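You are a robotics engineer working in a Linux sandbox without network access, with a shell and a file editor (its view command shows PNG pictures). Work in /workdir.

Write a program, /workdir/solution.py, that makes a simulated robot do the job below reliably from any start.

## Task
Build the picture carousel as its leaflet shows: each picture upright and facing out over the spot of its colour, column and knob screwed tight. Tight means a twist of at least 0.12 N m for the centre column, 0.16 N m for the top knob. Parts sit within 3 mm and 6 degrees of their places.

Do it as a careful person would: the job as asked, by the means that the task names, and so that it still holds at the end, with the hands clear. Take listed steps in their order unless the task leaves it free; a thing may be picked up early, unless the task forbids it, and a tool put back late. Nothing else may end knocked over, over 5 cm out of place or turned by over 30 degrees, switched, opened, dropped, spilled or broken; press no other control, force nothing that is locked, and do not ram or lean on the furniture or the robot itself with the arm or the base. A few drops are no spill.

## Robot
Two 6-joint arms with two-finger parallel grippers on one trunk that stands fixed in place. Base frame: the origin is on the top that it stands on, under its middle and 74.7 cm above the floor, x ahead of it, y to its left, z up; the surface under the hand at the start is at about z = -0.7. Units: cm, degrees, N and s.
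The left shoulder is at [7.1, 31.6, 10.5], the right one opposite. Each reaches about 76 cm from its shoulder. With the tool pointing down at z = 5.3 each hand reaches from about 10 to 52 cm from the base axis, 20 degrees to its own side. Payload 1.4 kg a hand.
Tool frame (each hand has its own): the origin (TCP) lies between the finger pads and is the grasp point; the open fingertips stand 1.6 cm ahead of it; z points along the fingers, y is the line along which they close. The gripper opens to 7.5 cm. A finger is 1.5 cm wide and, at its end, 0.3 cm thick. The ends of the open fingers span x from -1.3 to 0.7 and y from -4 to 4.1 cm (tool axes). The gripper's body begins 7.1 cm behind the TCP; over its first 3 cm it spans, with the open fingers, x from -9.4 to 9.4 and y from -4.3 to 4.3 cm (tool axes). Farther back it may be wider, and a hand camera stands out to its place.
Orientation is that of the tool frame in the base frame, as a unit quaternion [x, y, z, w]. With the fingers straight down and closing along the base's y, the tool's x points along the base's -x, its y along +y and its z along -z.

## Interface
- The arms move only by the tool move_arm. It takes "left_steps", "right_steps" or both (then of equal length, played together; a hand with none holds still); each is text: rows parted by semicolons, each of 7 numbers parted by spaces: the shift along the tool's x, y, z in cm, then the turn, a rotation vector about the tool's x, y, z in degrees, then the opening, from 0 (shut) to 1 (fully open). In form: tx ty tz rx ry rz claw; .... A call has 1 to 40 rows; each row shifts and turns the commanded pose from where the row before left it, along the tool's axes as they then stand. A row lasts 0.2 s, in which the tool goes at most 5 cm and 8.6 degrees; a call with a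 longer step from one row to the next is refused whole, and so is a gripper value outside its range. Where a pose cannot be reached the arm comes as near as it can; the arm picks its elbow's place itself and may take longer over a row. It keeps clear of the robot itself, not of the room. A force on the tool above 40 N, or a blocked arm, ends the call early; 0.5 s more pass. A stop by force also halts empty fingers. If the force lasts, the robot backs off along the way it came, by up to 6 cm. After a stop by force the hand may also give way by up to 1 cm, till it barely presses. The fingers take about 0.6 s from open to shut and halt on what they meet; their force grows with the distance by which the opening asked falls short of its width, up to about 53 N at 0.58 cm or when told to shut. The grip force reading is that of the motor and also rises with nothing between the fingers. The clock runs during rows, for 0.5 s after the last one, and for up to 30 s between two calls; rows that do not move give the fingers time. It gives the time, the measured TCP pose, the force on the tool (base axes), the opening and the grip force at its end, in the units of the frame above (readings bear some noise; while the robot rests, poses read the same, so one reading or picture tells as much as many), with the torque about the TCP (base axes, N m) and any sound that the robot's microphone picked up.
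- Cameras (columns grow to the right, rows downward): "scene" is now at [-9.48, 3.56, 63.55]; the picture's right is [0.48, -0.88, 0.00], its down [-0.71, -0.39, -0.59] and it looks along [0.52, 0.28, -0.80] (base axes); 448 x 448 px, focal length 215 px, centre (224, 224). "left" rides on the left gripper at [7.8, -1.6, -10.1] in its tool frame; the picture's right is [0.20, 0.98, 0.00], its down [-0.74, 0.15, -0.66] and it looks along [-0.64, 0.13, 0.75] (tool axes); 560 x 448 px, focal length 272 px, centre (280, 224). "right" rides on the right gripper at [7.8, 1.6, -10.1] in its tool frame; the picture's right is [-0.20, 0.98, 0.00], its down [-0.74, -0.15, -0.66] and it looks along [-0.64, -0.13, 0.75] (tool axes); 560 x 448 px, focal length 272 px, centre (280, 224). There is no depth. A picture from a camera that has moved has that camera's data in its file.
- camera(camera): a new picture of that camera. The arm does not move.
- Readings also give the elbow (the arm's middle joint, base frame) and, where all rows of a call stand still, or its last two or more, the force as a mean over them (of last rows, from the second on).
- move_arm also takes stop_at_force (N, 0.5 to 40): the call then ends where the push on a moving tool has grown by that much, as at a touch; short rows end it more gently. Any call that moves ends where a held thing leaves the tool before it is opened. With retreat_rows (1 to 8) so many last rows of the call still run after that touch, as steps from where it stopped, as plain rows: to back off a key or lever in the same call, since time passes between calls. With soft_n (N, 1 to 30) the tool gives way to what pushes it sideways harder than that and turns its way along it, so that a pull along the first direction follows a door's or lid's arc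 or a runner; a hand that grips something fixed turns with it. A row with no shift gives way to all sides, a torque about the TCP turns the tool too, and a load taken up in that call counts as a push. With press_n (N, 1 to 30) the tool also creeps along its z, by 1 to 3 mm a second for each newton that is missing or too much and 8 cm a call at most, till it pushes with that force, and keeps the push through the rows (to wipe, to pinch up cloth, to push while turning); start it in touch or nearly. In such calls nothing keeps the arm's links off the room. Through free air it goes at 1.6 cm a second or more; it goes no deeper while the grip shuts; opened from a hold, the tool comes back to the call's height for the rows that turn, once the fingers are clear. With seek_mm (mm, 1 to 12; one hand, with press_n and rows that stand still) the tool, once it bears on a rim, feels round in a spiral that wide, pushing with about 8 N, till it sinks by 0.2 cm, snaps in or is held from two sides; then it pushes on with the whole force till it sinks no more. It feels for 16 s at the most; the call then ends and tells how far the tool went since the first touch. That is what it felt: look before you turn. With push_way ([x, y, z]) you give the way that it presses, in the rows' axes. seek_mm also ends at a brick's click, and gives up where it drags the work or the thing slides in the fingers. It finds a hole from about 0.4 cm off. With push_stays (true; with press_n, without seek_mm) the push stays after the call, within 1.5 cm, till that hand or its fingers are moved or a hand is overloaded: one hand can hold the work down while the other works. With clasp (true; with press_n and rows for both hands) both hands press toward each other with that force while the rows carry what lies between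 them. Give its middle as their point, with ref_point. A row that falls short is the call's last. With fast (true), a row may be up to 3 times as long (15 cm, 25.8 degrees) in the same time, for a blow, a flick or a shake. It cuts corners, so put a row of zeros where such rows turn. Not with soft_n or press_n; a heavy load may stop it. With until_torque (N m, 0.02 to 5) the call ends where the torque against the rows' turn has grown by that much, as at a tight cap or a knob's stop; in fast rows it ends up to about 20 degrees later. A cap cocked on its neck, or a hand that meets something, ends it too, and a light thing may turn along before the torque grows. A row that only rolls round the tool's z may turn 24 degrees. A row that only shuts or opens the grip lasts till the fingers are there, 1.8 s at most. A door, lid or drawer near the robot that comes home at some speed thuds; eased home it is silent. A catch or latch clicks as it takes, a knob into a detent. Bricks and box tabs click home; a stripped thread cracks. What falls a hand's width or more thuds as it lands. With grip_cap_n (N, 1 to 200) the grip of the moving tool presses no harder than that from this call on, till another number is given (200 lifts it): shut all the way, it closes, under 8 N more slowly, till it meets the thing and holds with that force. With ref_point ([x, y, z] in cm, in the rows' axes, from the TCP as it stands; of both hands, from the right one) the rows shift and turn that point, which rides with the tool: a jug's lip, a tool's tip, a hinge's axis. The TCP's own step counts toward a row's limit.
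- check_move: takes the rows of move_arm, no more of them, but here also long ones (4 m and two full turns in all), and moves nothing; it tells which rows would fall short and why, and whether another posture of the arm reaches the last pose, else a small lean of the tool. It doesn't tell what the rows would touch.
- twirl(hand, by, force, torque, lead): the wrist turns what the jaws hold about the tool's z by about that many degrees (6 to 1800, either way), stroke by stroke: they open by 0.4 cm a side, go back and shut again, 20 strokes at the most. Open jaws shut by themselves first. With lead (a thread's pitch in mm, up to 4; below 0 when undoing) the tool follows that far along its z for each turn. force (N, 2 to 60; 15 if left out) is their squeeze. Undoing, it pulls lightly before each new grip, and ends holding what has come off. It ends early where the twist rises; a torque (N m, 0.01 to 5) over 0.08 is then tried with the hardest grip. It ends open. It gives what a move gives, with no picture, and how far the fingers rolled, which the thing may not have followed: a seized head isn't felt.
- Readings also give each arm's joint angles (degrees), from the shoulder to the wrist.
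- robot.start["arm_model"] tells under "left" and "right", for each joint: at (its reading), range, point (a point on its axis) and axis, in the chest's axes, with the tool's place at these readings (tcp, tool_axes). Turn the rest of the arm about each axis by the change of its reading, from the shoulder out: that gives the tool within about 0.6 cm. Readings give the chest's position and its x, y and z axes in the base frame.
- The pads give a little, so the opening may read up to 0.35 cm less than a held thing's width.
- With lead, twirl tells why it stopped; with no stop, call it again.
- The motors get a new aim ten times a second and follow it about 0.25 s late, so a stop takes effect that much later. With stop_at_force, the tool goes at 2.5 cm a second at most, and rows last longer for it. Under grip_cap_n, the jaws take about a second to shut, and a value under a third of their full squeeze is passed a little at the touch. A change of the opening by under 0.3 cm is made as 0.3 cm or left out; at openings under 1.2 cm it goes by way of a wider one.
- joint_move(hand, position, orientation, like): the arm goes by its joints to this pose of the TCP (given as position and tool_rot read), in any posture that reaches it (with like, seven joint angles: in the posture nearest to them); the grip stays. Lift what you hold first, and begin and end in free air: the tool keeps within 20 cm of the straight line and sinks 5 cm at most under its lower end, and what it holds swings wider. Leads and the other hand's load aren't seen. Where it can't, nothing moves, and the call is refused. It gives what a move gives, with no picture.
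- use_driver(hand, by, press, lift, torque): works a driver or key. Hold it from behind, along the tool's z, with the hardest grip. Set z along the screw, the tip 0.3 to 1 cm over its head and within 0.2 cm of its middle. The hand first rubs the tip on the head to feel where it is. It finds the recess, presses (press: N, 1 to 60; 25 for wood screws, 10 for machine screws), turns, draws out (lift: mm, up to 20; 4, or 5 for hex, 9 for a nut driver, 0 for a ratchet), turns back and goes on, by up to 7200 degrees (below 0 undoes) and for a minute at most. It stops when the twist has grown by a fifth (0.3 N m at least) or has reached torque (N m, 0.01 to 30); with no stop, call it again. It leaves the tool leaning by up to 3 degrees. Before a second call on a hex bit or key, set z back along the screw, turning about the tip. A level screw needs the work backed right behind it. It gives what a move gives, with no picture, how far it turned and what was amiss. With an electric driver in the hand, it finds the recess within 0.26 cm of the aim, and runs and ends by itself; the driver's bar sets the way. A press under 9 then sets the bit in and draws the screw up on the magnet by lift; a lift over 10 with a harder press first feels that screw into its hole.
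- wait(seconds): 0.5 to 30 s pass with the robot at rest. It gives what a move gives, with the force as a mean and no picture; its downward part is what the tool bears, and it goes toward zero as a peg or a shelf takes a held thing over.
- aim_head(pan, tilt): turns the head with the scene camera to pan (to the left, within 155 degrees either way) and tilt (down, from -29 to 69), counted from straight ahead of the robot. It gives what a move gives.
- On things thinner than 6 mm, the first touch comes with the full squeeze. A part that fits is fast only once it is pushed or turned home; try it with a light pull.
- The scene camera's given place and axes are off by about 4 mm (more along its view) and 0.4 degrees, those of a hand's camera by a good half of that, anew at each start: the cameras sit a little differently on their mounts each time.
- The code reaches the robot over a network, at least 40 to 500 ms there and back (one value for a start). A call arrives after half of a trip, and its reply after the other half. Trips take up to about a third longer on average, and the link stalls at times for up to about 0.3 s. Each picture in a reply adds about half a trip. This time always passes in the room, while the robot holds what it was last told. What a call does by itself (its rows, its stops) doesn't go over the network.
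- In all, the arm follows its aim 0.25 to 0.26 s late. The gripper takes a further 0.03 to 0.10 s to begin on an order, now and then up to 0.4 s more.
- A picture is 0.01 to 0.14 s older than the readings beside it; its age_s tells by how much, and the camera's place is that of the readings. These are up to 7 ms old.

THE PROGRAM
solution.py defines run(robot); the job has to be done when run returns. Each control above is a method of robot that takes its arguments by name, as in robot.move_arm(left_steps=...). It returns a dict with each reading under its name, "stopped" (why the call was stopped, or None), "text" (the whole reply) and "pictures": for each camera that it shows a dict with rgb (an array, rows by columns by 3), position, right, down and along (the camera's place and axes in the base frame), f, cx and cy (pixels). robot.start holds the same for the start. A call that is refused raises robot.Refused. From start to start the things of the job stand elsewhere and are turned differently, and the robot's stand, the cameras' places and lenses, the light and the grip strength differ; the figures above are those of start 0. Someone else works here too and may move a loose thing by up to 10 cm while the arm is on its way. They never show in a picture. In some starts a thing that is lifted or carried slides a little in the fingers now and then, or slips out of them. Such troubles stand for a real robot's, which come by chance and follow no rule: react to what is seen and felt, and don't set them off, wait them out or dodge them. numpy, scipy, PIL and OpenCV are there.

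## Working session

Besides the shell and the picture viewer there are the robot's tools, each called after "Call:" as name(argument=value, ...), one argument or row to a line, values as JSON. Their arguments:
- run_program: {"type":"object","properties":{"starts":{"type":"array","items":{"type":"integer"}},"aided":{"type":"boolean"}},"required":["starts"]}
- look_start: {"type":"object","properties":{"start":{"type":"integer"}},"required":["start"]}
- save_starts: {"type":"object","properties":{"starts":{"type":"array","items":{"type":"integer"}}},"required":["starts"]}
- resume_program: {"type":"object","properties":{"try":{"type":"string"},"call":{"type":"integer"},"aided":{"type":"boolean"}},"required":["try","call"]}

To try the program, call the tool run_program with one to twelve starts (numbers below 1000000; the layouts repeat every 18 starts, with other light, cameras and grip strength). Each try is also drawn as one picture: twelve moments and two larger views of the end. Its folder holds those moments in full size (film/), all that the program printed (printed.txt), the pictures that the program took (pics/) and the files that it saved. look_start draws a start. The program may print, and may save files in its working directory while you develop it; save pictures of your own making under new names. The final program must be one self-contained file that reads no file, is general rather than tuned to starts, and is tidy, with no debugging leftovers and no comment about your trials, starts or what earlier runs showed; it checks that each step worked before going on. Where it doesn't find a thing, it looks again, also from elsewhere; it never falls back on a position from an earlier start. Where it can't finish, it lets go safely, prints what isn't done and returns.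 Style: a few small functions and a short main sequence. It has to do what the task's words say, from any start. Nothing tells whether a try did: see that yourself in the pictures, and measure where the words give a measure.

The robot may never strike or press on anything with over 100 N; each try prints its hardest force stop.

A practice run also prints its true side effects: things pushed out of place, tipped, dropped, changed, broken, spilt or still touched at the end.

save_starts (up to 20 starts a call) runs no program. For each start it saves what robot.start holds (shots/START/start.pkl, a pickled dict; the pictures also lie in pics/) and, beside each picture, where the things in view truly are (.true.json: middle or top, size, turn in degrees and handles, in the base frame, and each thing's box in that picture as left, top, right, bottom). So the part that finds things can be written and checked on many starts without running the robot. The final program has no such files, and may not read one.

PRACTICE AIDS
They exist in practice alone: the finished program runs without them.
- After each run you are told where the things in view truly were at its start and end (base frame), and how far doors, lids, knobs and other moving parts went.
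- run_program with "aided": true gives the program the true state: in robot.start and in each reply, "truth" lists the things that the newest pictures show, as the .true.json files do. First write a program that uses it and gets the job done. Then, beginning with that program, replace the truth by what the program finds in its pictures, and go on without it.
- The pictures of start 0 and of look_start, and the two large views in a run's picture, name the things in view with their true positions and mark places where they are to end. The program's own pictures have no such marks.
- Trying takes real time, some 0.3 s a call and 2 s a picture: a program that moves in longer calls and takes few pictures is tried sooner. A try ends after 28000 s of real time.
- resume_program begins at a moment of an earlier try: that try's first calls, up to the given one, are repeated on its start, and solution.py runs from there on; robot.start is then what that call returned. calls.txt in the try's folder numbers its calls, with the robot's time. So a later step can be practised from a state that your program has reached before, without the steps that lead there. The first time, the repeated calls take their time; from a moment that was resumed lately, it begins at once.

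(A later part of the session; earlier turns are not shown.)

View /workdir/v/s0.png

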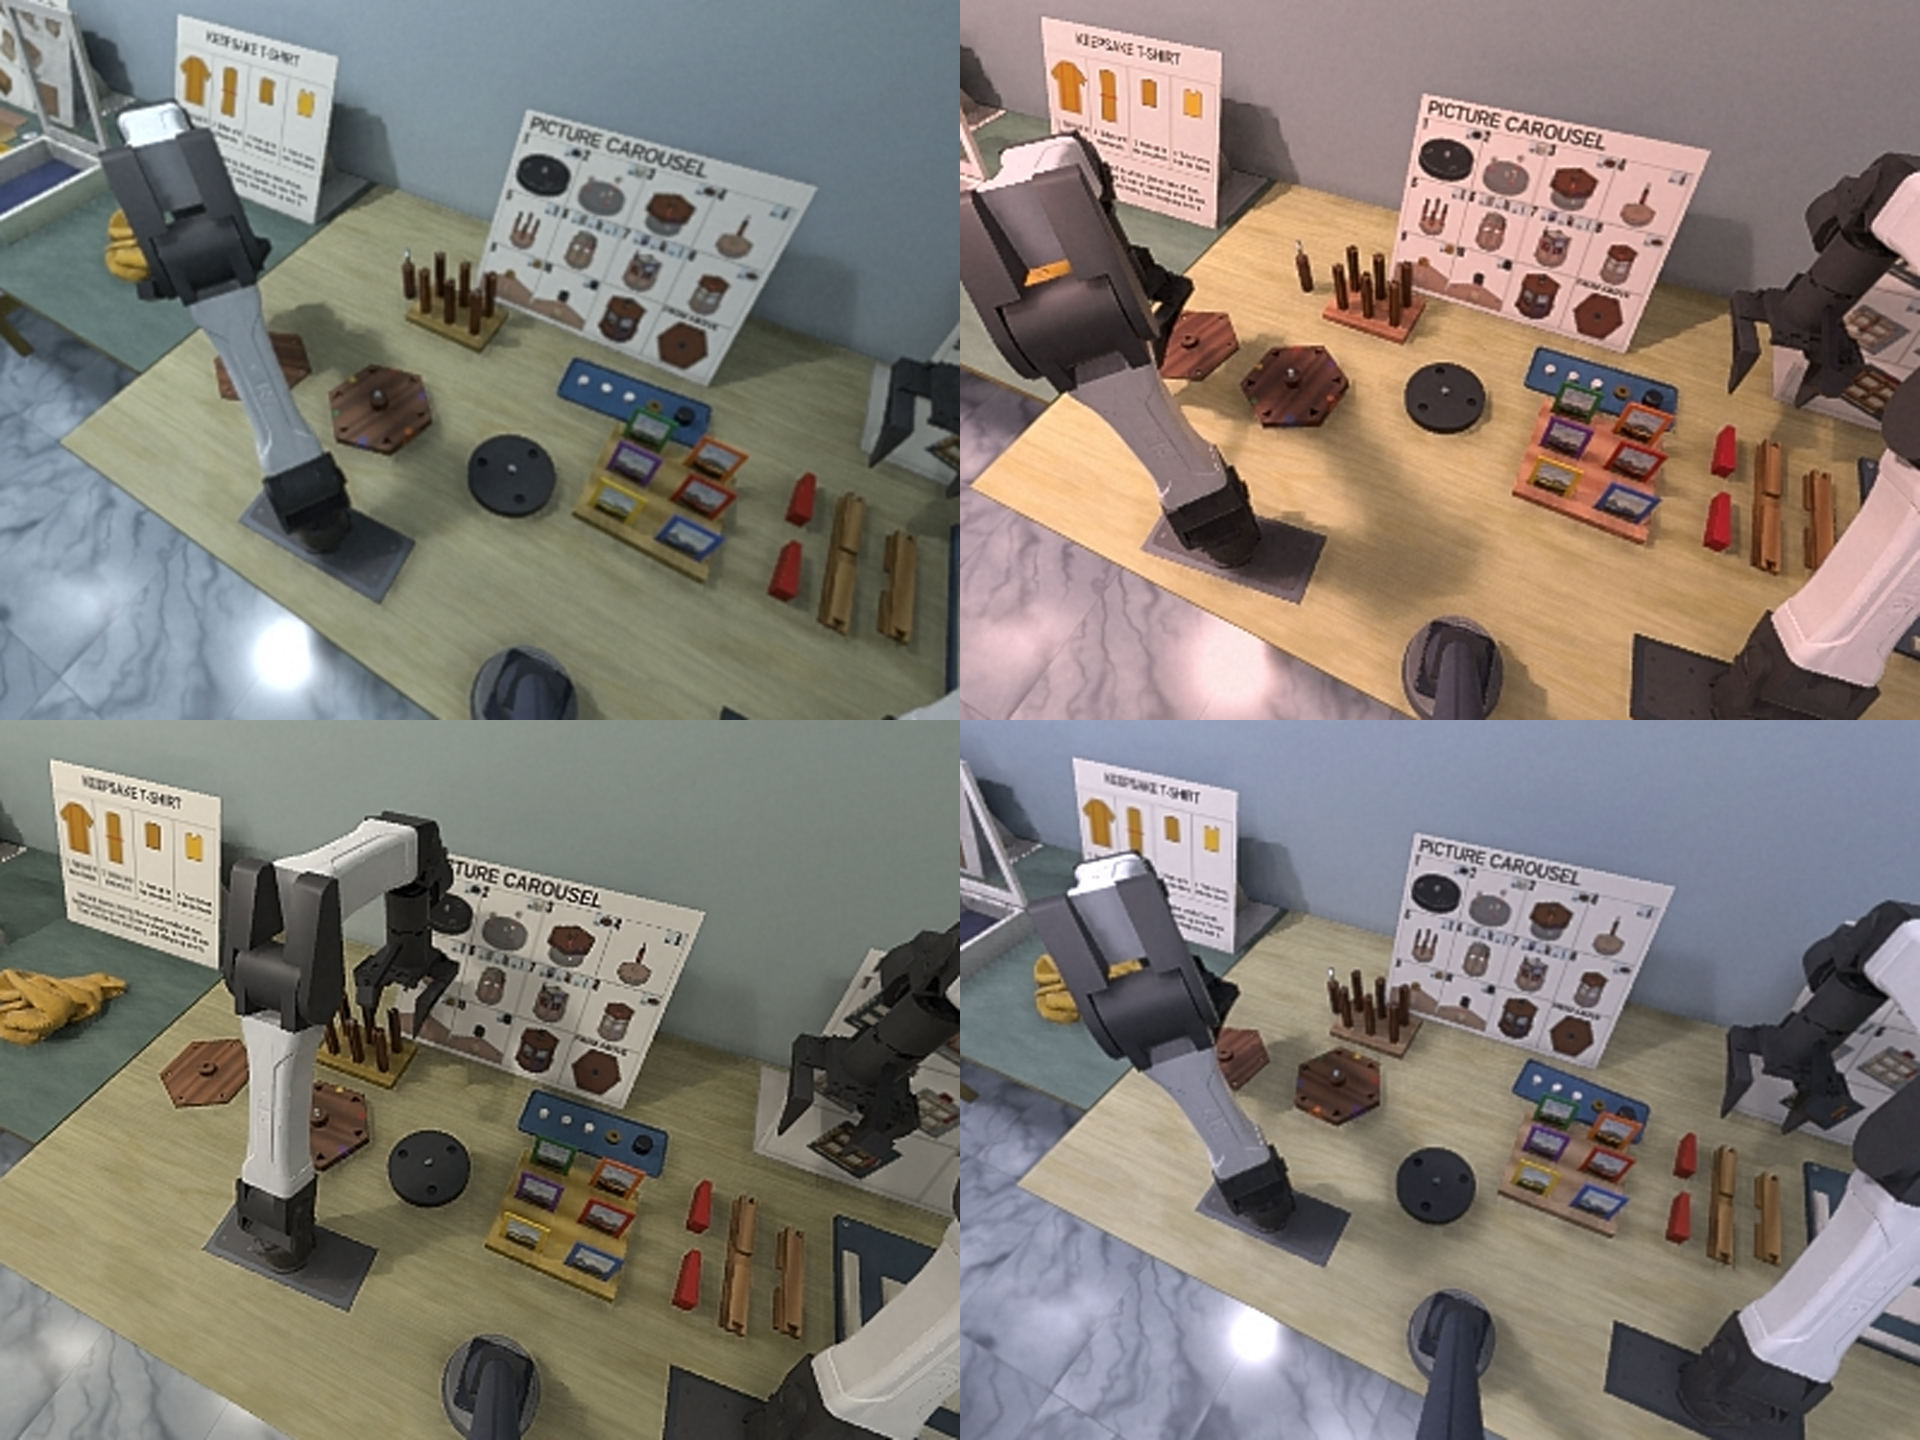

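View /workdir/v/s2.png

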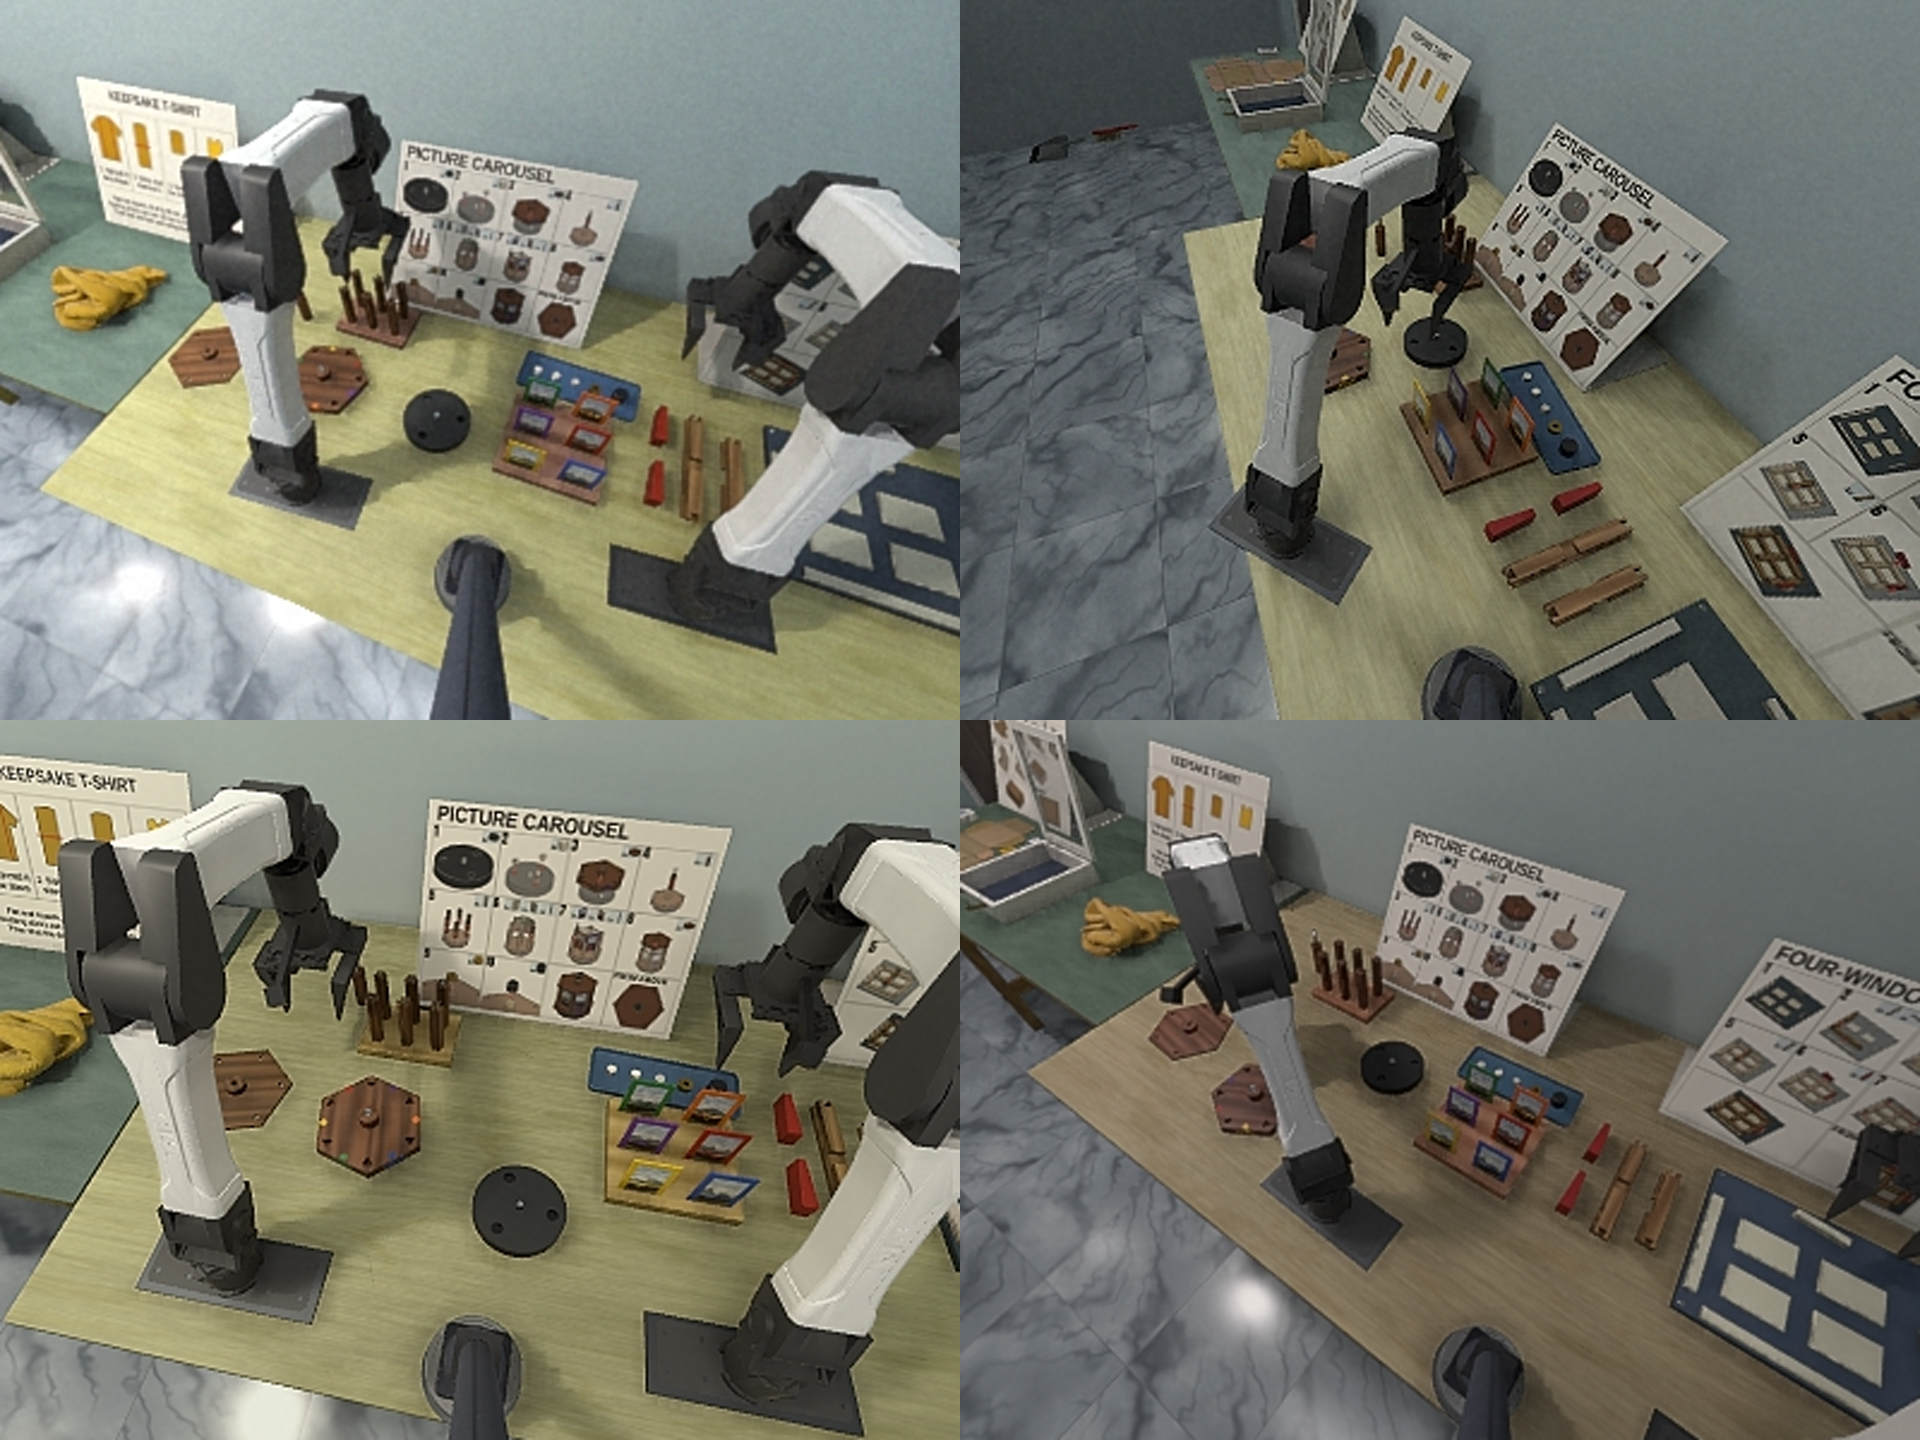

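View /workdir/v/s3.png

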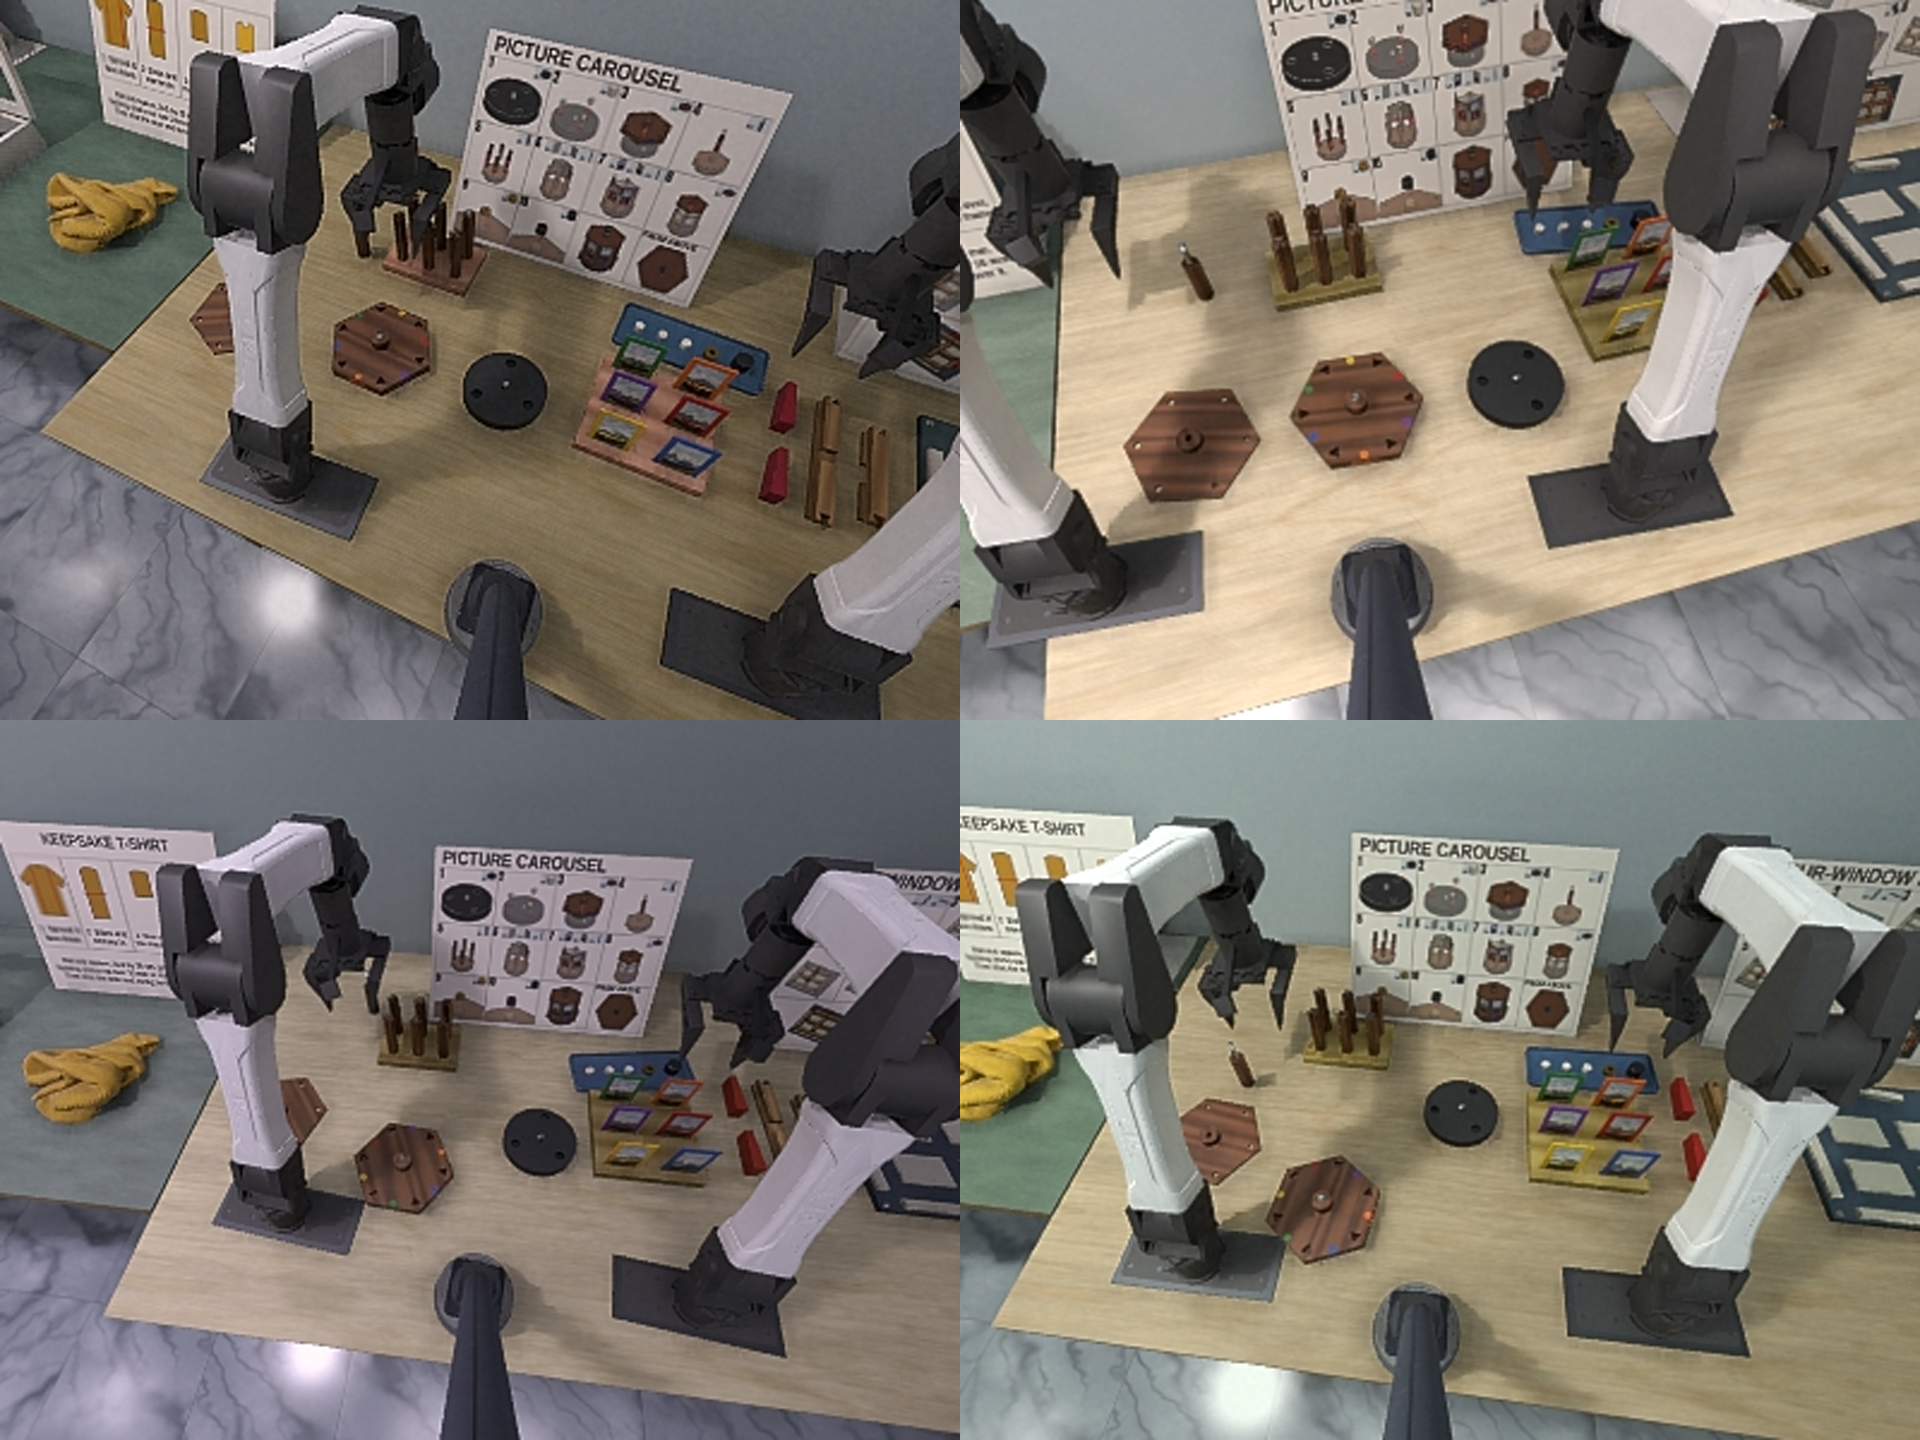

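```bash
cd /workdir && cat > solution.py <<'E'
import numpy as np, time, os, pickle
from scipy.spatial.transform import Rotation as Ro

def pose(r,h): return np.array(r[h+'_position']), Ro.from_quat(r[h+'_tool_rot']).as_matrix()
def down(yaw=0,pitch=0):
    return Ro.from_euler('z',yaw,degrees=True).as_matrix()@Ro.from_euler('y',-pitch,degrees=True).as_matrix()@np.diag([-1.,1,-1])
def rows(p,R,p1,R1,g,v=3,w=8):
    rv=Ro.from_matrix(R.T@R1).as_rotvec(degrees=True)
    n=int(max(1,np.ceil(np.linalg.norm(p1-p)/v),np.ceil(np.linalg.norm(rv)/w)))
    out=[];dR=Ro.from_rotvec(rv/n,degrees=True).as_matrix()
    for i in range(n):
        out.append(list(R.T@(p1-p)/n)+list(rv/n)+[g]);R=R@dR
    return ';'.join(' '.join('%.4f'%x for x in r) for r in out)
def run(robot):
    r=robot.start
    print(r['truth'])
    log=[]
    def go(h,p1,R1,g=1):
        nonlocal r
        p,R=pose(r,h);t=time.time()
        r=robot.move_arm(**{h+'_steps':rows(p,R,np.array(p1,float),R1,g)})
        p,R=pose(r,h)
        print('go',h,p1,'err',(p-p1).round(2),Ro.from_matrix(R@R1.T).as_rotvec(degrees=True).round(1),r['stopped'],list(r['pictures']),round(time.time()-t,2),r['time'],r[h+'_joint angles'],r[h+'_contact_force'])
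        log.append(r)
    go('left',[23,55,22],down())
    print(r['text']); print(r.keys())
    go('left',[35,25,25],down(-20,30))
    go('left',[45,20,32],down(-10,60))
    go('left',[45,12,32],down(-10,60))
    go('left',[45,4,32],down(-10,60))
    go('left',[43,4,23],down(-10,60))
    go('left',[43,12,23],down(-10,60))
    go('left',[43,20,23],down(-10,60))
    go('left',[40,12,18],down(-10,50))
    go('left',[28,12,12],down(-40,0))
    for i in range(3):
        r=robot.move_arm(left_steps='0 0 0 0 0 0 1'); print(r['left_position'],r['left_tool_rot'])
    for i in range(3):
        r=robot.move_arm(left_steps='0.1 0 0 0 0 0 1'); print(r['left_position'],r['left_tool_rot'])
    t=time.time();c=robot.camera(camera='left');print(time.time()-t,c['text'],c.keys())
    t=time.time();c=robot.check_move(left_steps='-60 0 0 0 0 0 1');print(time.time()-t,c['text'],c.keys())
    t=time.time();c=robot.wait(seconds=0.5);print(time.time()-t,c['text'],c.keys())
    go('left',[31,34,12],down(0,0))
    go('left',[48,33,16],down(0,0))
    go('left',[45,45,16],down(0,0))
    go('right',[35,-20,18],down(30,0))
    go('right',[28,-7,15],down(0,0))
    go('right',[48,3,14],down(0,0))
    go('right',[48,3,14],down(0,0),0)
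E
```

```text
(no output)
```

Call:
run_program(
  starts=[0],
  aided=true,
)

```text
start 0: the program ran to its end; ended at 32 s after 26 calls; force stops 0; side effects: none; picture: runs/003_start0/film.png
truly, at the start (base frame, cm): carousel foot middle [24.4, 12.1, 0.8], turned 128.0 degrees; turntable middle [25.5, 34.0, 1.6], turned -18.0 degrees; grooved post middle [46.2, 37.8, 5.1], turned -63.0 degrees; grooved post middle [46.0, 33.0, 5.1], turned -63.0 degrees; grooved post middle [45.7, 28.2, 5.1], turned -63.0 degrees; grooved post middle [51.0, 37.5, 5.1], turned -63.0 degrees; grooved post middle [50.8, 32.7, 5.1], turned -63.0 degrees; grooved post middle [50.5, 27.9, 5.1], turned -63.0 degrees; small red picture middle [30.3, -10.6, 4.0], turned -93.0 degrees; small yellow picture middle [24.6, -1.4, 4.0], turned -93.0 degrees; small green picture middle [37.0, -2.2, 4.0], turned -93.0 degrees; small blue picture middle [24.1, -10.2, 4.0], turned -93.0 degrees; small orange picture middle [36.5, -10.9, 4.0], turned -93.0 degrees; small purple picture middle [30.8, -1.8, 4.0], turned -93.0 degrees; carousel roof middle [23.9, 55.6, 0.2], turned -70.0 degrees; brass collar middle [45.0, -2.3, 0.2], turned 91.0 degrees
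truly, at the end (base frame, cm): carousel foot middle [24.4, 12.1, 0.8], turned 128.0 degrees; nylon glide middle [44.8, 8.7, 0.3], turned 91.0 degrees; nylon glide middle [44.9, 5.1, 0.3], turned 91.0 degrees; nylon glide middle [45.0, 1.5, 0.3], turned 91.0 degrees; turntable middle [25.5, 34.0, 1.6], turned -18.0 degrees; grooved post middle [46.2, 37.8, 5.1], turned -63.0 degrees; grooved post middle [46.0, 33.0, 5.1], turned -63.0 degrees; grooved post middle [45.7, 28.2, 5.1], turned -63.0 degrees; grooved post middle [51.0, 37.5, 5.1], turned -63.0 degrees; grooved post middle [50.8, 32.7, 5.1], turned -63.0 degrees; grooved post middle [50.5, 27.9, 5.1], turned -63.0 degrees; small red picture middle [30.3, -10.6, 4.0], turned -93.0 degrees; small yellow picture middle [24.6, -1.4, 4.0], turned -93.0 degrees; small green picture middle [37.0, -2.2, 4.0], turned -93.0 degrees; small blue picture middle [24.1, -10.2, 4.0], turned -93.0 degrees; small orange picture middle [36.5, -10.9, 4.0], turned -93.0 degrees
hand would fall short: row 1 (row 1: joint 4 at its end (1 is at the shoulder); short by 48.6 cm and 0.0 degrees; no clear posture reaches the last pose from here) dict_keys(['stopped', 'text', 'left hand would fall short', 'truth', 'pictures'])
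0.6133444309234619 time: 21.7
left_position: [27.47, 12.5, 11.39]
left_tool_rot: [0.321, 0.947, 0.006, -0.011]
left_contact_force: [-0.2, 0.3, -1.0]
left_mean force: [-0.48, 0.78, -0.42]
left_torque: [0.01, -0.04, 0.03]
left_finger_gap: 7.5
left_grip_force: 0.1
left_joint angles: [39.0, 12.0, 0.0, 94.1, 75.3, 90.2, 1.6]
left_elbow: [11.8, 25.31, 36.3]
right_position: [39.83, -29.33, 12.06]
right_tool_rot: [0.004, 1.0, 0.006, -0.01]
right_contact_force: [0.1, 0.2, -0.6]
right_mean force: [0.19, 0.29, -0.22]
right_torque: [-0.05, -0.01, -0.01]
right_finger_gap: 7.5
right_grip_force: 0.0
right_joint angles: [0.6, 25.9, 0.0, 73.9, 81.3, 89.3, 1.1]
right_elbow: [19.51, -29.9, 34.32]
chest position: [0.0, 0.01, 10.5]
chest axes: [[1.0, 0.0, 0.0], [0.0, 1.0, 0.0], [0.0, 0.0, 1.0]]
head pan, tilt: [28.6, 53.5] dict_keys(['stopped', 'text', 'time', 'left_position', 'left_tool_rot', 'left_contact_force', 'left_mean force', 'left_torque', 'left_finger_gap', 'left_grip_force', 'left_joint angles', 'left_elbow', 'right_position', 'right_tool_rot', 'right_contact_force', 'right_mean force', 'right_torque', 'right_finger_gap', 'right_grip_force', 'right_joint angles', 'right_elbow', 'chest position', 'chest axes', 'head pan, tilt', 'truth', 'pictures'])
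go left [31, 34, 12] err [-0.53 -0.32 -0.05] [ 0.7  0.9 -0.1] None [] 1.19 23.9 [-6.8, 4.9, 0.0, 101.0, 75.0, 90.8, -6.9] [-3.4, -1.4, -1.7]
go left [48, 33, 16] err [-6.56  0.72 -1.57] [ 0.2 -1.1 -1.3] None [] 1.02 25.5 [-5.1, 29.1, 0.0, 63.3, 86.5, 90.2, -6.3] [-4.7, 0.6, -2.4]
go left [45, 45, 16] err [ -3.32 -11.01  -1.46] [ 0.2 -1.1 -0.9] None [] 0.48 26.3 [-5.5, 29.8, 0.0, 62.0, 87.1, 90.2, -6.4] [-5.3, -1.4, -3.6]
go right [35, -20, 18] err [ 1.37 -2.21 -2.75] [ 0.4  1.5 -9. ] None [] 0.81 27.6 [14.8, 20.7, 0.0, 73.9, 86.7, 89.2, -6.2] [0.8, -0.7, -0.6]
go right [28, -7, 15] err [-0.94 -0.77  0.78] [-0.5  0.2  4. ] None [] 1.02 29.4 [41.6, 16.1, 0.0, 78.7, 85.8, 90.2, 37.6] [0.5, 0.5, -1.0]
go right [48, 3, 14] err [-16.48  -8.18   1.49] [ 0.8 -1.8  0.6] None [] 0.71 30.4 [40.0, 25.7, 0.0, 65.8, 86.6, 90.6, 39.4] [-3.9, -2.8, -1.9]
go right [48, 3, 14] err [-15.79  -7.9    1.51] [ 1.  -2.1  0.2] None [] 0.74 31.7 [39.6, 27.2, 0.0, 63.5, 87.0, 90.5, 39.4] [-3.3, -1.4, -2.4]
```

```bash
cd /workdir; ls -R runs/003_start0 | head -40; cut -c1-400 runs/003_start0/printed.txt | head -80; cat runs/003_start0/calls.txt | cut -c1-200
```

```text
runs/003_start0:
calls.txt
film
film.png
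pics
printed.txt
solution.py

runs/003_start0/film:
00_0s.png
01_6s.png
02_6s.png
03_12s.png
04_12s.png
05_17s.png
06_17s.png
07_24s.png
08_24s.png
09_29s.png
10_29s.png
11_32s.png

runs/003_start0/pics:
000_left.json
000_left.png
000_right.json
000_right.png
000_scene.json
000_scene.png
020_left.json
020_left.png
[{'name': 'carousel foot', 'centre': [24.4, 12.1, 0.8], 'size': [12.0, 12.0, 3.0], 'yaw': 128.0, 'tilt': 0, 'foot_top_z': [-0.7, 2.3]}, {'name': 'turntable', 'centre': [25.5, 34.0, 1.6], 'size': [16.6, 14.4, 4.5], 'yaw': -18.0, 'tilt': 0, 'foot_top_z': [-0.7, 3.8]}, {'name': 'grooved post', 'centre': [46.2, 37.8, 5.1], 'size': [1.9, 2.2, 10.4], 'yaw': -63.0, 'tilt': 0, 'foot_top_z': [-0.1, 10.3]},
go left [23, 55, 22] err [-0.02  3.17 -6.31] [-0.6  1.   0.1] None [] 0.76 1.4 [-52.6, 19.8, 0.0, 74.1, 87.1, 90.5, -52.4] [0.2, 1.6, -0.7]
time: 1.4
left_position: [22.98, 58.17, 15.69]
left_tool_rot: [-0.001, 1.0, -0.005, -0.009]
left_contact_force: [0.2, 1.6, -0.7]
left_torque: [0.04, -0.02, -0.03]
left_finger_gap: 7.5
left_grip_force: 0.0
left_joint angles: [-52.6, 19.8, 0.0, 74.1, 87.1, 90.5, -52.4]
left_elbow: [12.71, 38.69, 35.29]
left hand out of reach, approached as far as the arm can: row 3 (row 3: joint 4 at its end (1 is at the shoulder); short by 1.0 cm and 0.0 degrees)
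right_position: [39.83, -29.33, 12.06]
right_tool_rot: [0.004, 1.0, 0.006, -0.01]
right_contact_force: [0.6, 0.4, 0.4]
right_torque: [0.03, 0.02, 0.0]
right_finger_gap: 7.5
right_grip_force: 0.0
right_joint angles: [0.6, 25.9, 0.0, 73.9, 81.3, 89.3, 1.1]
right_elbow: [19.51, -29.9, 34.32]
left joints allow a turn about the tool's z of: [60.0, -10.0]
chest position: [0.0, 0.01, 10.5]
chest axes: [[1.0, 0.0, 0.0], [0.0, 1.0, 0.0], [0.0, 0.0, 1.0]]
head pan, tilt: [28.6, 53.5]
dict_keys(['stopped', 'text', 'time', 'left_position', 'left_tool_rot', 'left_contact_force', 'left_torque', 'left_finger_gap', 'left_grip_force', 'left_joint angles', 'left_elbow', 'left hand out of reach, approached as far as the arm can', 'right_position', 'right_tool_rot', 'right_contact_force', 'right_torque', 'right_finger_gap', 'right_grip_force', 'right_joint angles', 'right_elbow', "left 
go left [35, 25, 25] err [-0.46 -0.24 -0.28] [ 0.9  1.7 -1.1] None [] 1.67 4.5 [8.9, -6.3, 0.0, 83.5, 75.1, 84.6, -10.9] [-0.3, 0.4, -1.7]
go left [45, 20, 32] err [-0.04  0.31  0.77] [ 0.8 -0.5  0. ] None [] 0.91 6.1 [16.1, -6.1, 0.0, 82.1, 43.8, 95.8, 2.2] [1.4, -0.6, 3.3]
go left [45, 12, 32] err [-0.03  0.05 -0.02] [ 0.1 -0.7 -0.5] None [] 0.8 7.3 [30.4, -0.1, 0.0, 78.4, 42.5, 107.4, 9.9] [-2.7, 1.7, -3.6]
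go left [45, 4, 32] err [ 0.97 -0.45  1.23] [-1.8 -2.1  0.1] None [] 0.66 8.5 [41.1, 13.8, 0.0, 60.1, 47.4, 116.7, 16.8] [-2.5, 2.5, -3.5]
go left [43, 4, 23] err [-0.06  0.63 -1.56] [3.1 3.6 1.3] None [] 0.78 9.9 [43.3, 5.4, 0.0, 93.1, 31.3, 119.3, 19.2] [2.8, -2.4, 1.2]
go left [43, 12, 23] err [-0.29 -0.18  0.65] [-1.9 -1.9  2.1] None [] 0.68 11.1 [33.7, -9.5, 0.0, 107.5, 22.3, 112.0, 14.1] [1.8, -2.8, 3.0]
go left [43, 20, 23] err [ 0.92 -0.15  0.5 ] [-0.9 -1.6  1. ] None [] 0.66 12.2 [17.4, -14.9, 0.0, 112.4, 21.1, 97.0, 4.6] [3.4, -0.9, 1.2]
go left [40, 12, 18] err [-0.56 -0.1   0.72] [-0.6 -1.2 -4.2] None [] 0.87 13.6 [33.4, -10.2, 0.0, 112.0, 28.4, 104.8, 12.6] [-1.1, 0.3, 0.5]
go left [28, 12, 12] err [-0.24  0.37 -0.78] [0.9 0.  3.1] None [] 1.2 15.8 [39.0, 11.9, 0.0, 94.4, 74.3, 90.6, 2.1] [-2.3, 2.0, -1.9]
[27.49, 12.49, 11.38] [0.321, 0.947, 0.005, -0.011]
[27.49, 12.49, 11.38] [0.321, 0.947, 0.005, -0.011]
[27.49, 12.49, 11.38] [0.321, 0.947, 0.005, -0.011]
[27.48, 12.51, 11.39] [0.321, 0.947, 0.005, -0.011]
[27.48, 12.5, 11.39] [0.321, 0.947, 0.006, -0.011]
[27.47, 12.5, 11.39] [0.321, 0.947, 0.006, -0.011]
0.5598156452178955 taken dict_keys(['stopped', 'text', 'taken', 'truth', 'pictures'])
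0.16080880165100098 left hand would fall short: row 1 (row 1: joint 4 at its end (1 is at the shoulder); short by 48.6 cm and 0.0 degrees; no clear posture reaches the last pose from here) dict_keys(['stopped', 'text', 'left hand would fall short', 'truth', 'pictures'])
0.6133444309234619 time: 21.7
left_position: [27.47, 12.5, 11.39]
left_tool_rot: [0.321, 0.947, 0.006, -0.011]
left_contact_force: [-0.2, 0.3, -1.0]
left_mean force: [-0.48, 0.78, -0.42]
left_torque: [0.01, -0.04, 0.03]
left_finger_gap: 7.5
left_grip_force: 0.1
left_joint angles: [39.0, 12.0, 0.0, 94.1, 75.3, 90.2, 1.6]
left_elbow: [11.8, 25.31, 36.3]
right_position: [39.83, -29.33, 12.06]
right_tool_rot: [0.004, 1.0, 0.006, -0.01]
right_contact_force: [0.1, 0.2, -0.6]
right_mean force: [0.19, 0.29, -0.22]
right_torque: [-0.05, -0.01, -0.01]
right_finger_gap: 7.5
right_grip_force: 0.0
right_joint angles: [0.6, 25.9, 0.0, 73.9, 81.3, 89.3, 1.1]
right_elbow: [19.51, -29.9, 34.32]
chest position: [0.0, 0.01, 10.5]
chest axes: [[1.0, 0.0, 0.0], [0.0, 1.0, 0.0], [0.0, 0.0, 1.0]]
head pan, tilt: [28.6, 53.5] dict_keys(['stopped', 'text', 'time', 'left_position', 'left_tool_rot', 'left_contact_force', 'left_mean force', 'left_torque', 'left_finger_gap', 'left_grip_force', 'left_joint angles', 'left_elbow', 'right_position', 'right_tool_rot', 'right_contact_force', 'right_mean force', 'right_torque', 'right_finger_gap', 'right_grip_force', 'right_joint angles', 'right_elbow'
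go left [31, 34, 12] err [-0.53 -0.32 -0.05] [ 0.7  0.9 -0.1] None [] 1.19 23.9 [-6.8, 4.9, 0.0, 101.0, 75.0, 90.8, -6.9] [-3.4, -1.4, -1.7]
go left [48, 33, 16] err [-6.56  0.72 -1.57] [ 0.2 -1.1 -1.3] None [] 1.02 25.5 [-5.1, 29.1, 0.0, 63.3, 86.5, 90.2, -6.3] [-4.7, 0.6, -2.4]
go left [45, 45, 16] err [ -3.32 -11.01  -1.46] [ 0.2 -1.1 -0.9] None [] 0.48 26.3 [-5.5, 29.8, 0.0, 62.0, 87.1, 90.2, -6.4] [-5.3, -1.4, -3.6]
go right [35, -20, 18] err [ 1.37 -2.21 -2.75] [ 0.4  1.5 -9. ] None [] 0.81 27.6 [14.8, 20.7, 0.0, 73.9, 86.7, 89.2, -6.2] [0.8, -0.7, -0.6]
go right [28, -7, 15] err [-0.94 -0.77  0.78] [-0.5  0.2  4. ] None [] 1.02 29.4 [41.6, 16.1, 0.0, 78.7, 85.8, 90.2, 37.6] [0.5, 0.5, -1.0]
go right [48, 3, 14] err [-16.48  -8.18   1.49] [ 0.8 -1.8  0.6] None [] 0.71 30.4 [40.0, 25.7, 0.0, 65.8, 86.6, 90.6, 39.4] [-3.9, -2.8, -1.9]
go right [48, 3, 14] err [-15.79  -7.9    1.51] [ 1.  -2.1  0.2] None [] 0.74 31.7 [39.6, 27.2, 0.0, 63.5, 87.0, 90.5, 39.4] [-3.3, -1.4, -2.4]
1 1.4 s move_arm
2 4.5 s move_arm
3 6.1 s move_arm
4 7.3 s move_arm
5 8.5 s move_arm
6 9.9 s move_arm
7 11.1 s move_arm
8 12.2 s move_arm
9 13.6 s move_arm
10 15.8 s move_arm
11 16.6 s move_arm
12 17.4 s move_arm
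13 18.1 s move_arm
14 18.9 s move_arm
15 19.7 s move_arm
16 20.5 s move_arm
17 20.5 s camera
18 20.6 s check_move
19 21.7 s wait
20 23.9 s move_arm
21 25.5 s move_arm
22 26.3 s move_arm
23 27.6 s move_arm
24 29.4 s move_arm
25 30.4 s move_arm
26 31.7 s move_arm
```

```bash
cd /workdir && cat > kin0.py <<'E'
import pickle, numpy as np
from scipy.spatial.transform import Rotation as Ro
np.set_printoptions(precision=3,suppress=True,linewidth=160)
def fk(m,q):
    T=np.eye(4);out=[]
    for i in range(7):
        a=np.array(m['axis'][i]);p=np.array(m['point'][i])
        out.append((T[:3,:3]@p+T[:3,3],T[:3,:3]@a))
        R=Ro.from_rotvec(a*np.radians(q[i]-m['at'][i])).as_matrix()
        M=np.eye(4);M[:3,:3]=R;M[:3,3]=p-R@p;T=T@M
    return T[:3,:3]@m['tcp']+T[:3,3],T[:3,:3]@np.array(m['tool_axes']).T,out
for s in [0,9]:
  d=pickle.load(open(f'shots/{s}/start.pkl','rb'))
  for h in ['left','right']:
    p,R,o=fk(d['arm_model'][h],[0,0,0,90,0,90,0]);print(s,h,p,'\n',R)
    for x in o:print('  ',*x)
m=d['arm_model']['left']
for pitch in [0,5,10,20,30,45,60,75,90]:
    best={}
    for q2 in np.arange(-88,118,1.5):
        for q3 in np.arange(2,175,1.5):
            q4=180-pitch-q2-q3
            if abs(q4)>87: continue
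            a=np.radians(q2);b=np.radians(q2+q3-90);c=np.radians(90-pitch)
            r=2+26.4*np.sin(a)+24.5*np.cos(b)+6*np.sin(b)
            z=10.5+26.4*np.cos(a)-24.5*np.sin(b)+6*np.cos(b)
            r+=24.03*np.cos(c)-4.4*np.sin(c); z+=-24.03*np.sin(c)-4.4*np.cos(c)
            best.setdefault(round(z),[]).append(r)
    print(pitch,{z:(round(min(x for x in best[z] if x>-5)),round(max(best[z]))) for z in [0,2,5,8,10,12,14,15,16,17,18,20,22,25,30] if z in best and max(best[z])>0})
E
python3 kin0.py
```

```text
0 left [56.531 30.011 28.004] 
 [[-0. -0.  1.]
 [ 0.  1.  0.]
 [-1.  0. -0.]]
   [ 6.   30.   -4.09] [ 0.  0. -1.]
   [ 7.997 29.993  0.   ] [-0.  1.  0.]
   [ 7.997 29.993  0.   ] [0. 0. 0.]
   [ 8.001 29.993 26.401] [-0.  1.  0.]
   [32.497 29.998 32.401] [-0.  1.  0.]
   [39.896 30.003 36.355] [0. 0. 1.]
   [43.427 30.004 32.398] [-1. -0.  0.]
0 right [ 56.528 -30.     28.017] 
 [[ 0. -0.  1.]
 [ 0.  1. -0.]
 [-1.  0.  0.]]
   [  6.   -30.    -4.09] [0. 0. 1.]
   [  8. -30.  -0.] [0. 1. 0.]
   [  8. -30.  -0.] [0. 0. 0.]
   [  7.998 -29.997  26.401] [ 0.  1. -0.]
   [ 32.495 -30.001  32.404] [ 0.  1. -0.]
   [ 39.889 -30.     36.36 ] [ 0. -0. -1.]
   [ 43.427 -30.003  32.409] [ 1. -0.  0.]
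9 left [56.524 30.001 28.006] 
 [[ 0. -0.  1.]
 [ 0.  1.  0.]
 [-1.  0.  0.]]
   [ 6.   30.   -4.09] [ 0.  0. -1.]
   [ 8. 30. -0.] [0. 1. 0.]
   [ 8. 30. -0.] [0. 0. 0.]
   [ 8.    29.993 26.4  ] [0. 1. 0.]
   [32.496 29.993 32.403] [0. 1. 0.]
   [39.889 30.001 36.353] [-0. -0.  1.]
   [43.427 29.995 32.406] [-1. -0. -0.]
9 right [ 56.54  -29.996  27.996] 
 [[-0. -0.  1.]
 [-0.  1.  0.]
 [-1. -0. -0.]]
   [  6.   -30.    -4.09] [0. 0. 1.]
   [  8.    -29.998  -0.   ] [-0.  1.  0.]
   [  8.    -29.998  -0.   ] [0. 0. 0.]
   [  8.005 -29.997  26.408] [-0.  1. -0.]
   [ 32.506 -29.997  32.403] [-0.  1. -0.]
   [ 39.905 -29.994  36.347] [-0.  0. -1.]
   [ 43.434 -29.998  32.401] [ 1.  0. -0.]
0 {0: (-2, 47), 2: (-2, 46), 5: (0, 45), 8: (2, 43), 10: (4, 41), 12: (7, 39), 14: (9, 35), 15: (11, 33), 16: (14, 31), 17: (17, 28)}
5 {0: (-1, 50), 2: (-1, 49), 5: (0, 48), 8: (2, 46), 10: (4, 44), 12: (5, 43), 14: (8, 40), 15: (9, 39), 16: (10, 37), 17: (12, 36), 18: (14, 34)}
10 {0: (0, 52), 2: (0, 51), 5: (1, 50), 8: (2, 48), 10: (4, 47), 12: (5, 46), 14: (7, 44), 15: (8, 43), 16: (10, 42), 17: (11, 40), 18: (13, 39), 20: (16, 35)}
20 {0: (1, 56), 2: (1, 55), 5: (2, 54), 8: (3, 53), 10: (3, 52), 12: (4, 51), 14: (6, 50), 15: (7, 49), 16: (7, 48), 17: (8, 48), 18: (9, 47), 20: (11, 45), 22: (14, 42), 25: (20, 35)}
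30 {0: (6, 60), 2: (5, 60), 5: (3, 59), 8: (4, 58), 10: (4, 57), 12: (5, 56), 14: (5, 55), 15: (6, 54), 16: (6, 53), 17: (7, 53), 18: (7, 52), 20: (9, 51), 22: (11, 49), 25: (14, 45), 30: (25, 35)}
45 {0: (13, 67), 2: (12, 66), 5: (10, 66), 8: (8, 65), 10: (6, 64), 12: (4, 63), 14: (4, 62), 15: (4, 62), 16: (5, 61), 17: (5, 60), 18: (5, 59), 20: (6, 58), 22: (6, 57), 25: (8, 55), 30: (12, 49)}
60 {0: (27, 72), 2: (25, 72), 5: (18, 71), 8: (16, 71), 10: (15, 70), 12: (13, 69), 14: (11, 69), 15: (10, 68), 16: (9, 68), 17: (7, 67), 18: (5, 67), 20: (3, 66), 22: (3, 65), 25: (4, 63), 30: (6, 58)}
75 {0: (33, 76), 2: (32, 76), 5: (31, 75), 8: (22, 75), 10: (21, 75), 12: (20, 74), 14: (19, 74), 15: (19, 74), 16: (18, 73), 17: (17, 73), 18: (16, 72), 20: (14, 72), 22: (11, 71), 25: (4, 69), 30: (0, 66)}
90 {0: (53, 77), 2: (50, 77), 5: (46, 78), 8: (34, 78), 10: (34, 78), 12: (32, 77), 14: (28, 77), 15: (24, 77), 16: (23, 77), 17: (23, 77), 18: (22, 76), 20: (21, 76), 22: (20, 75), 25: (17, 74), 30: (9, 72)}
```

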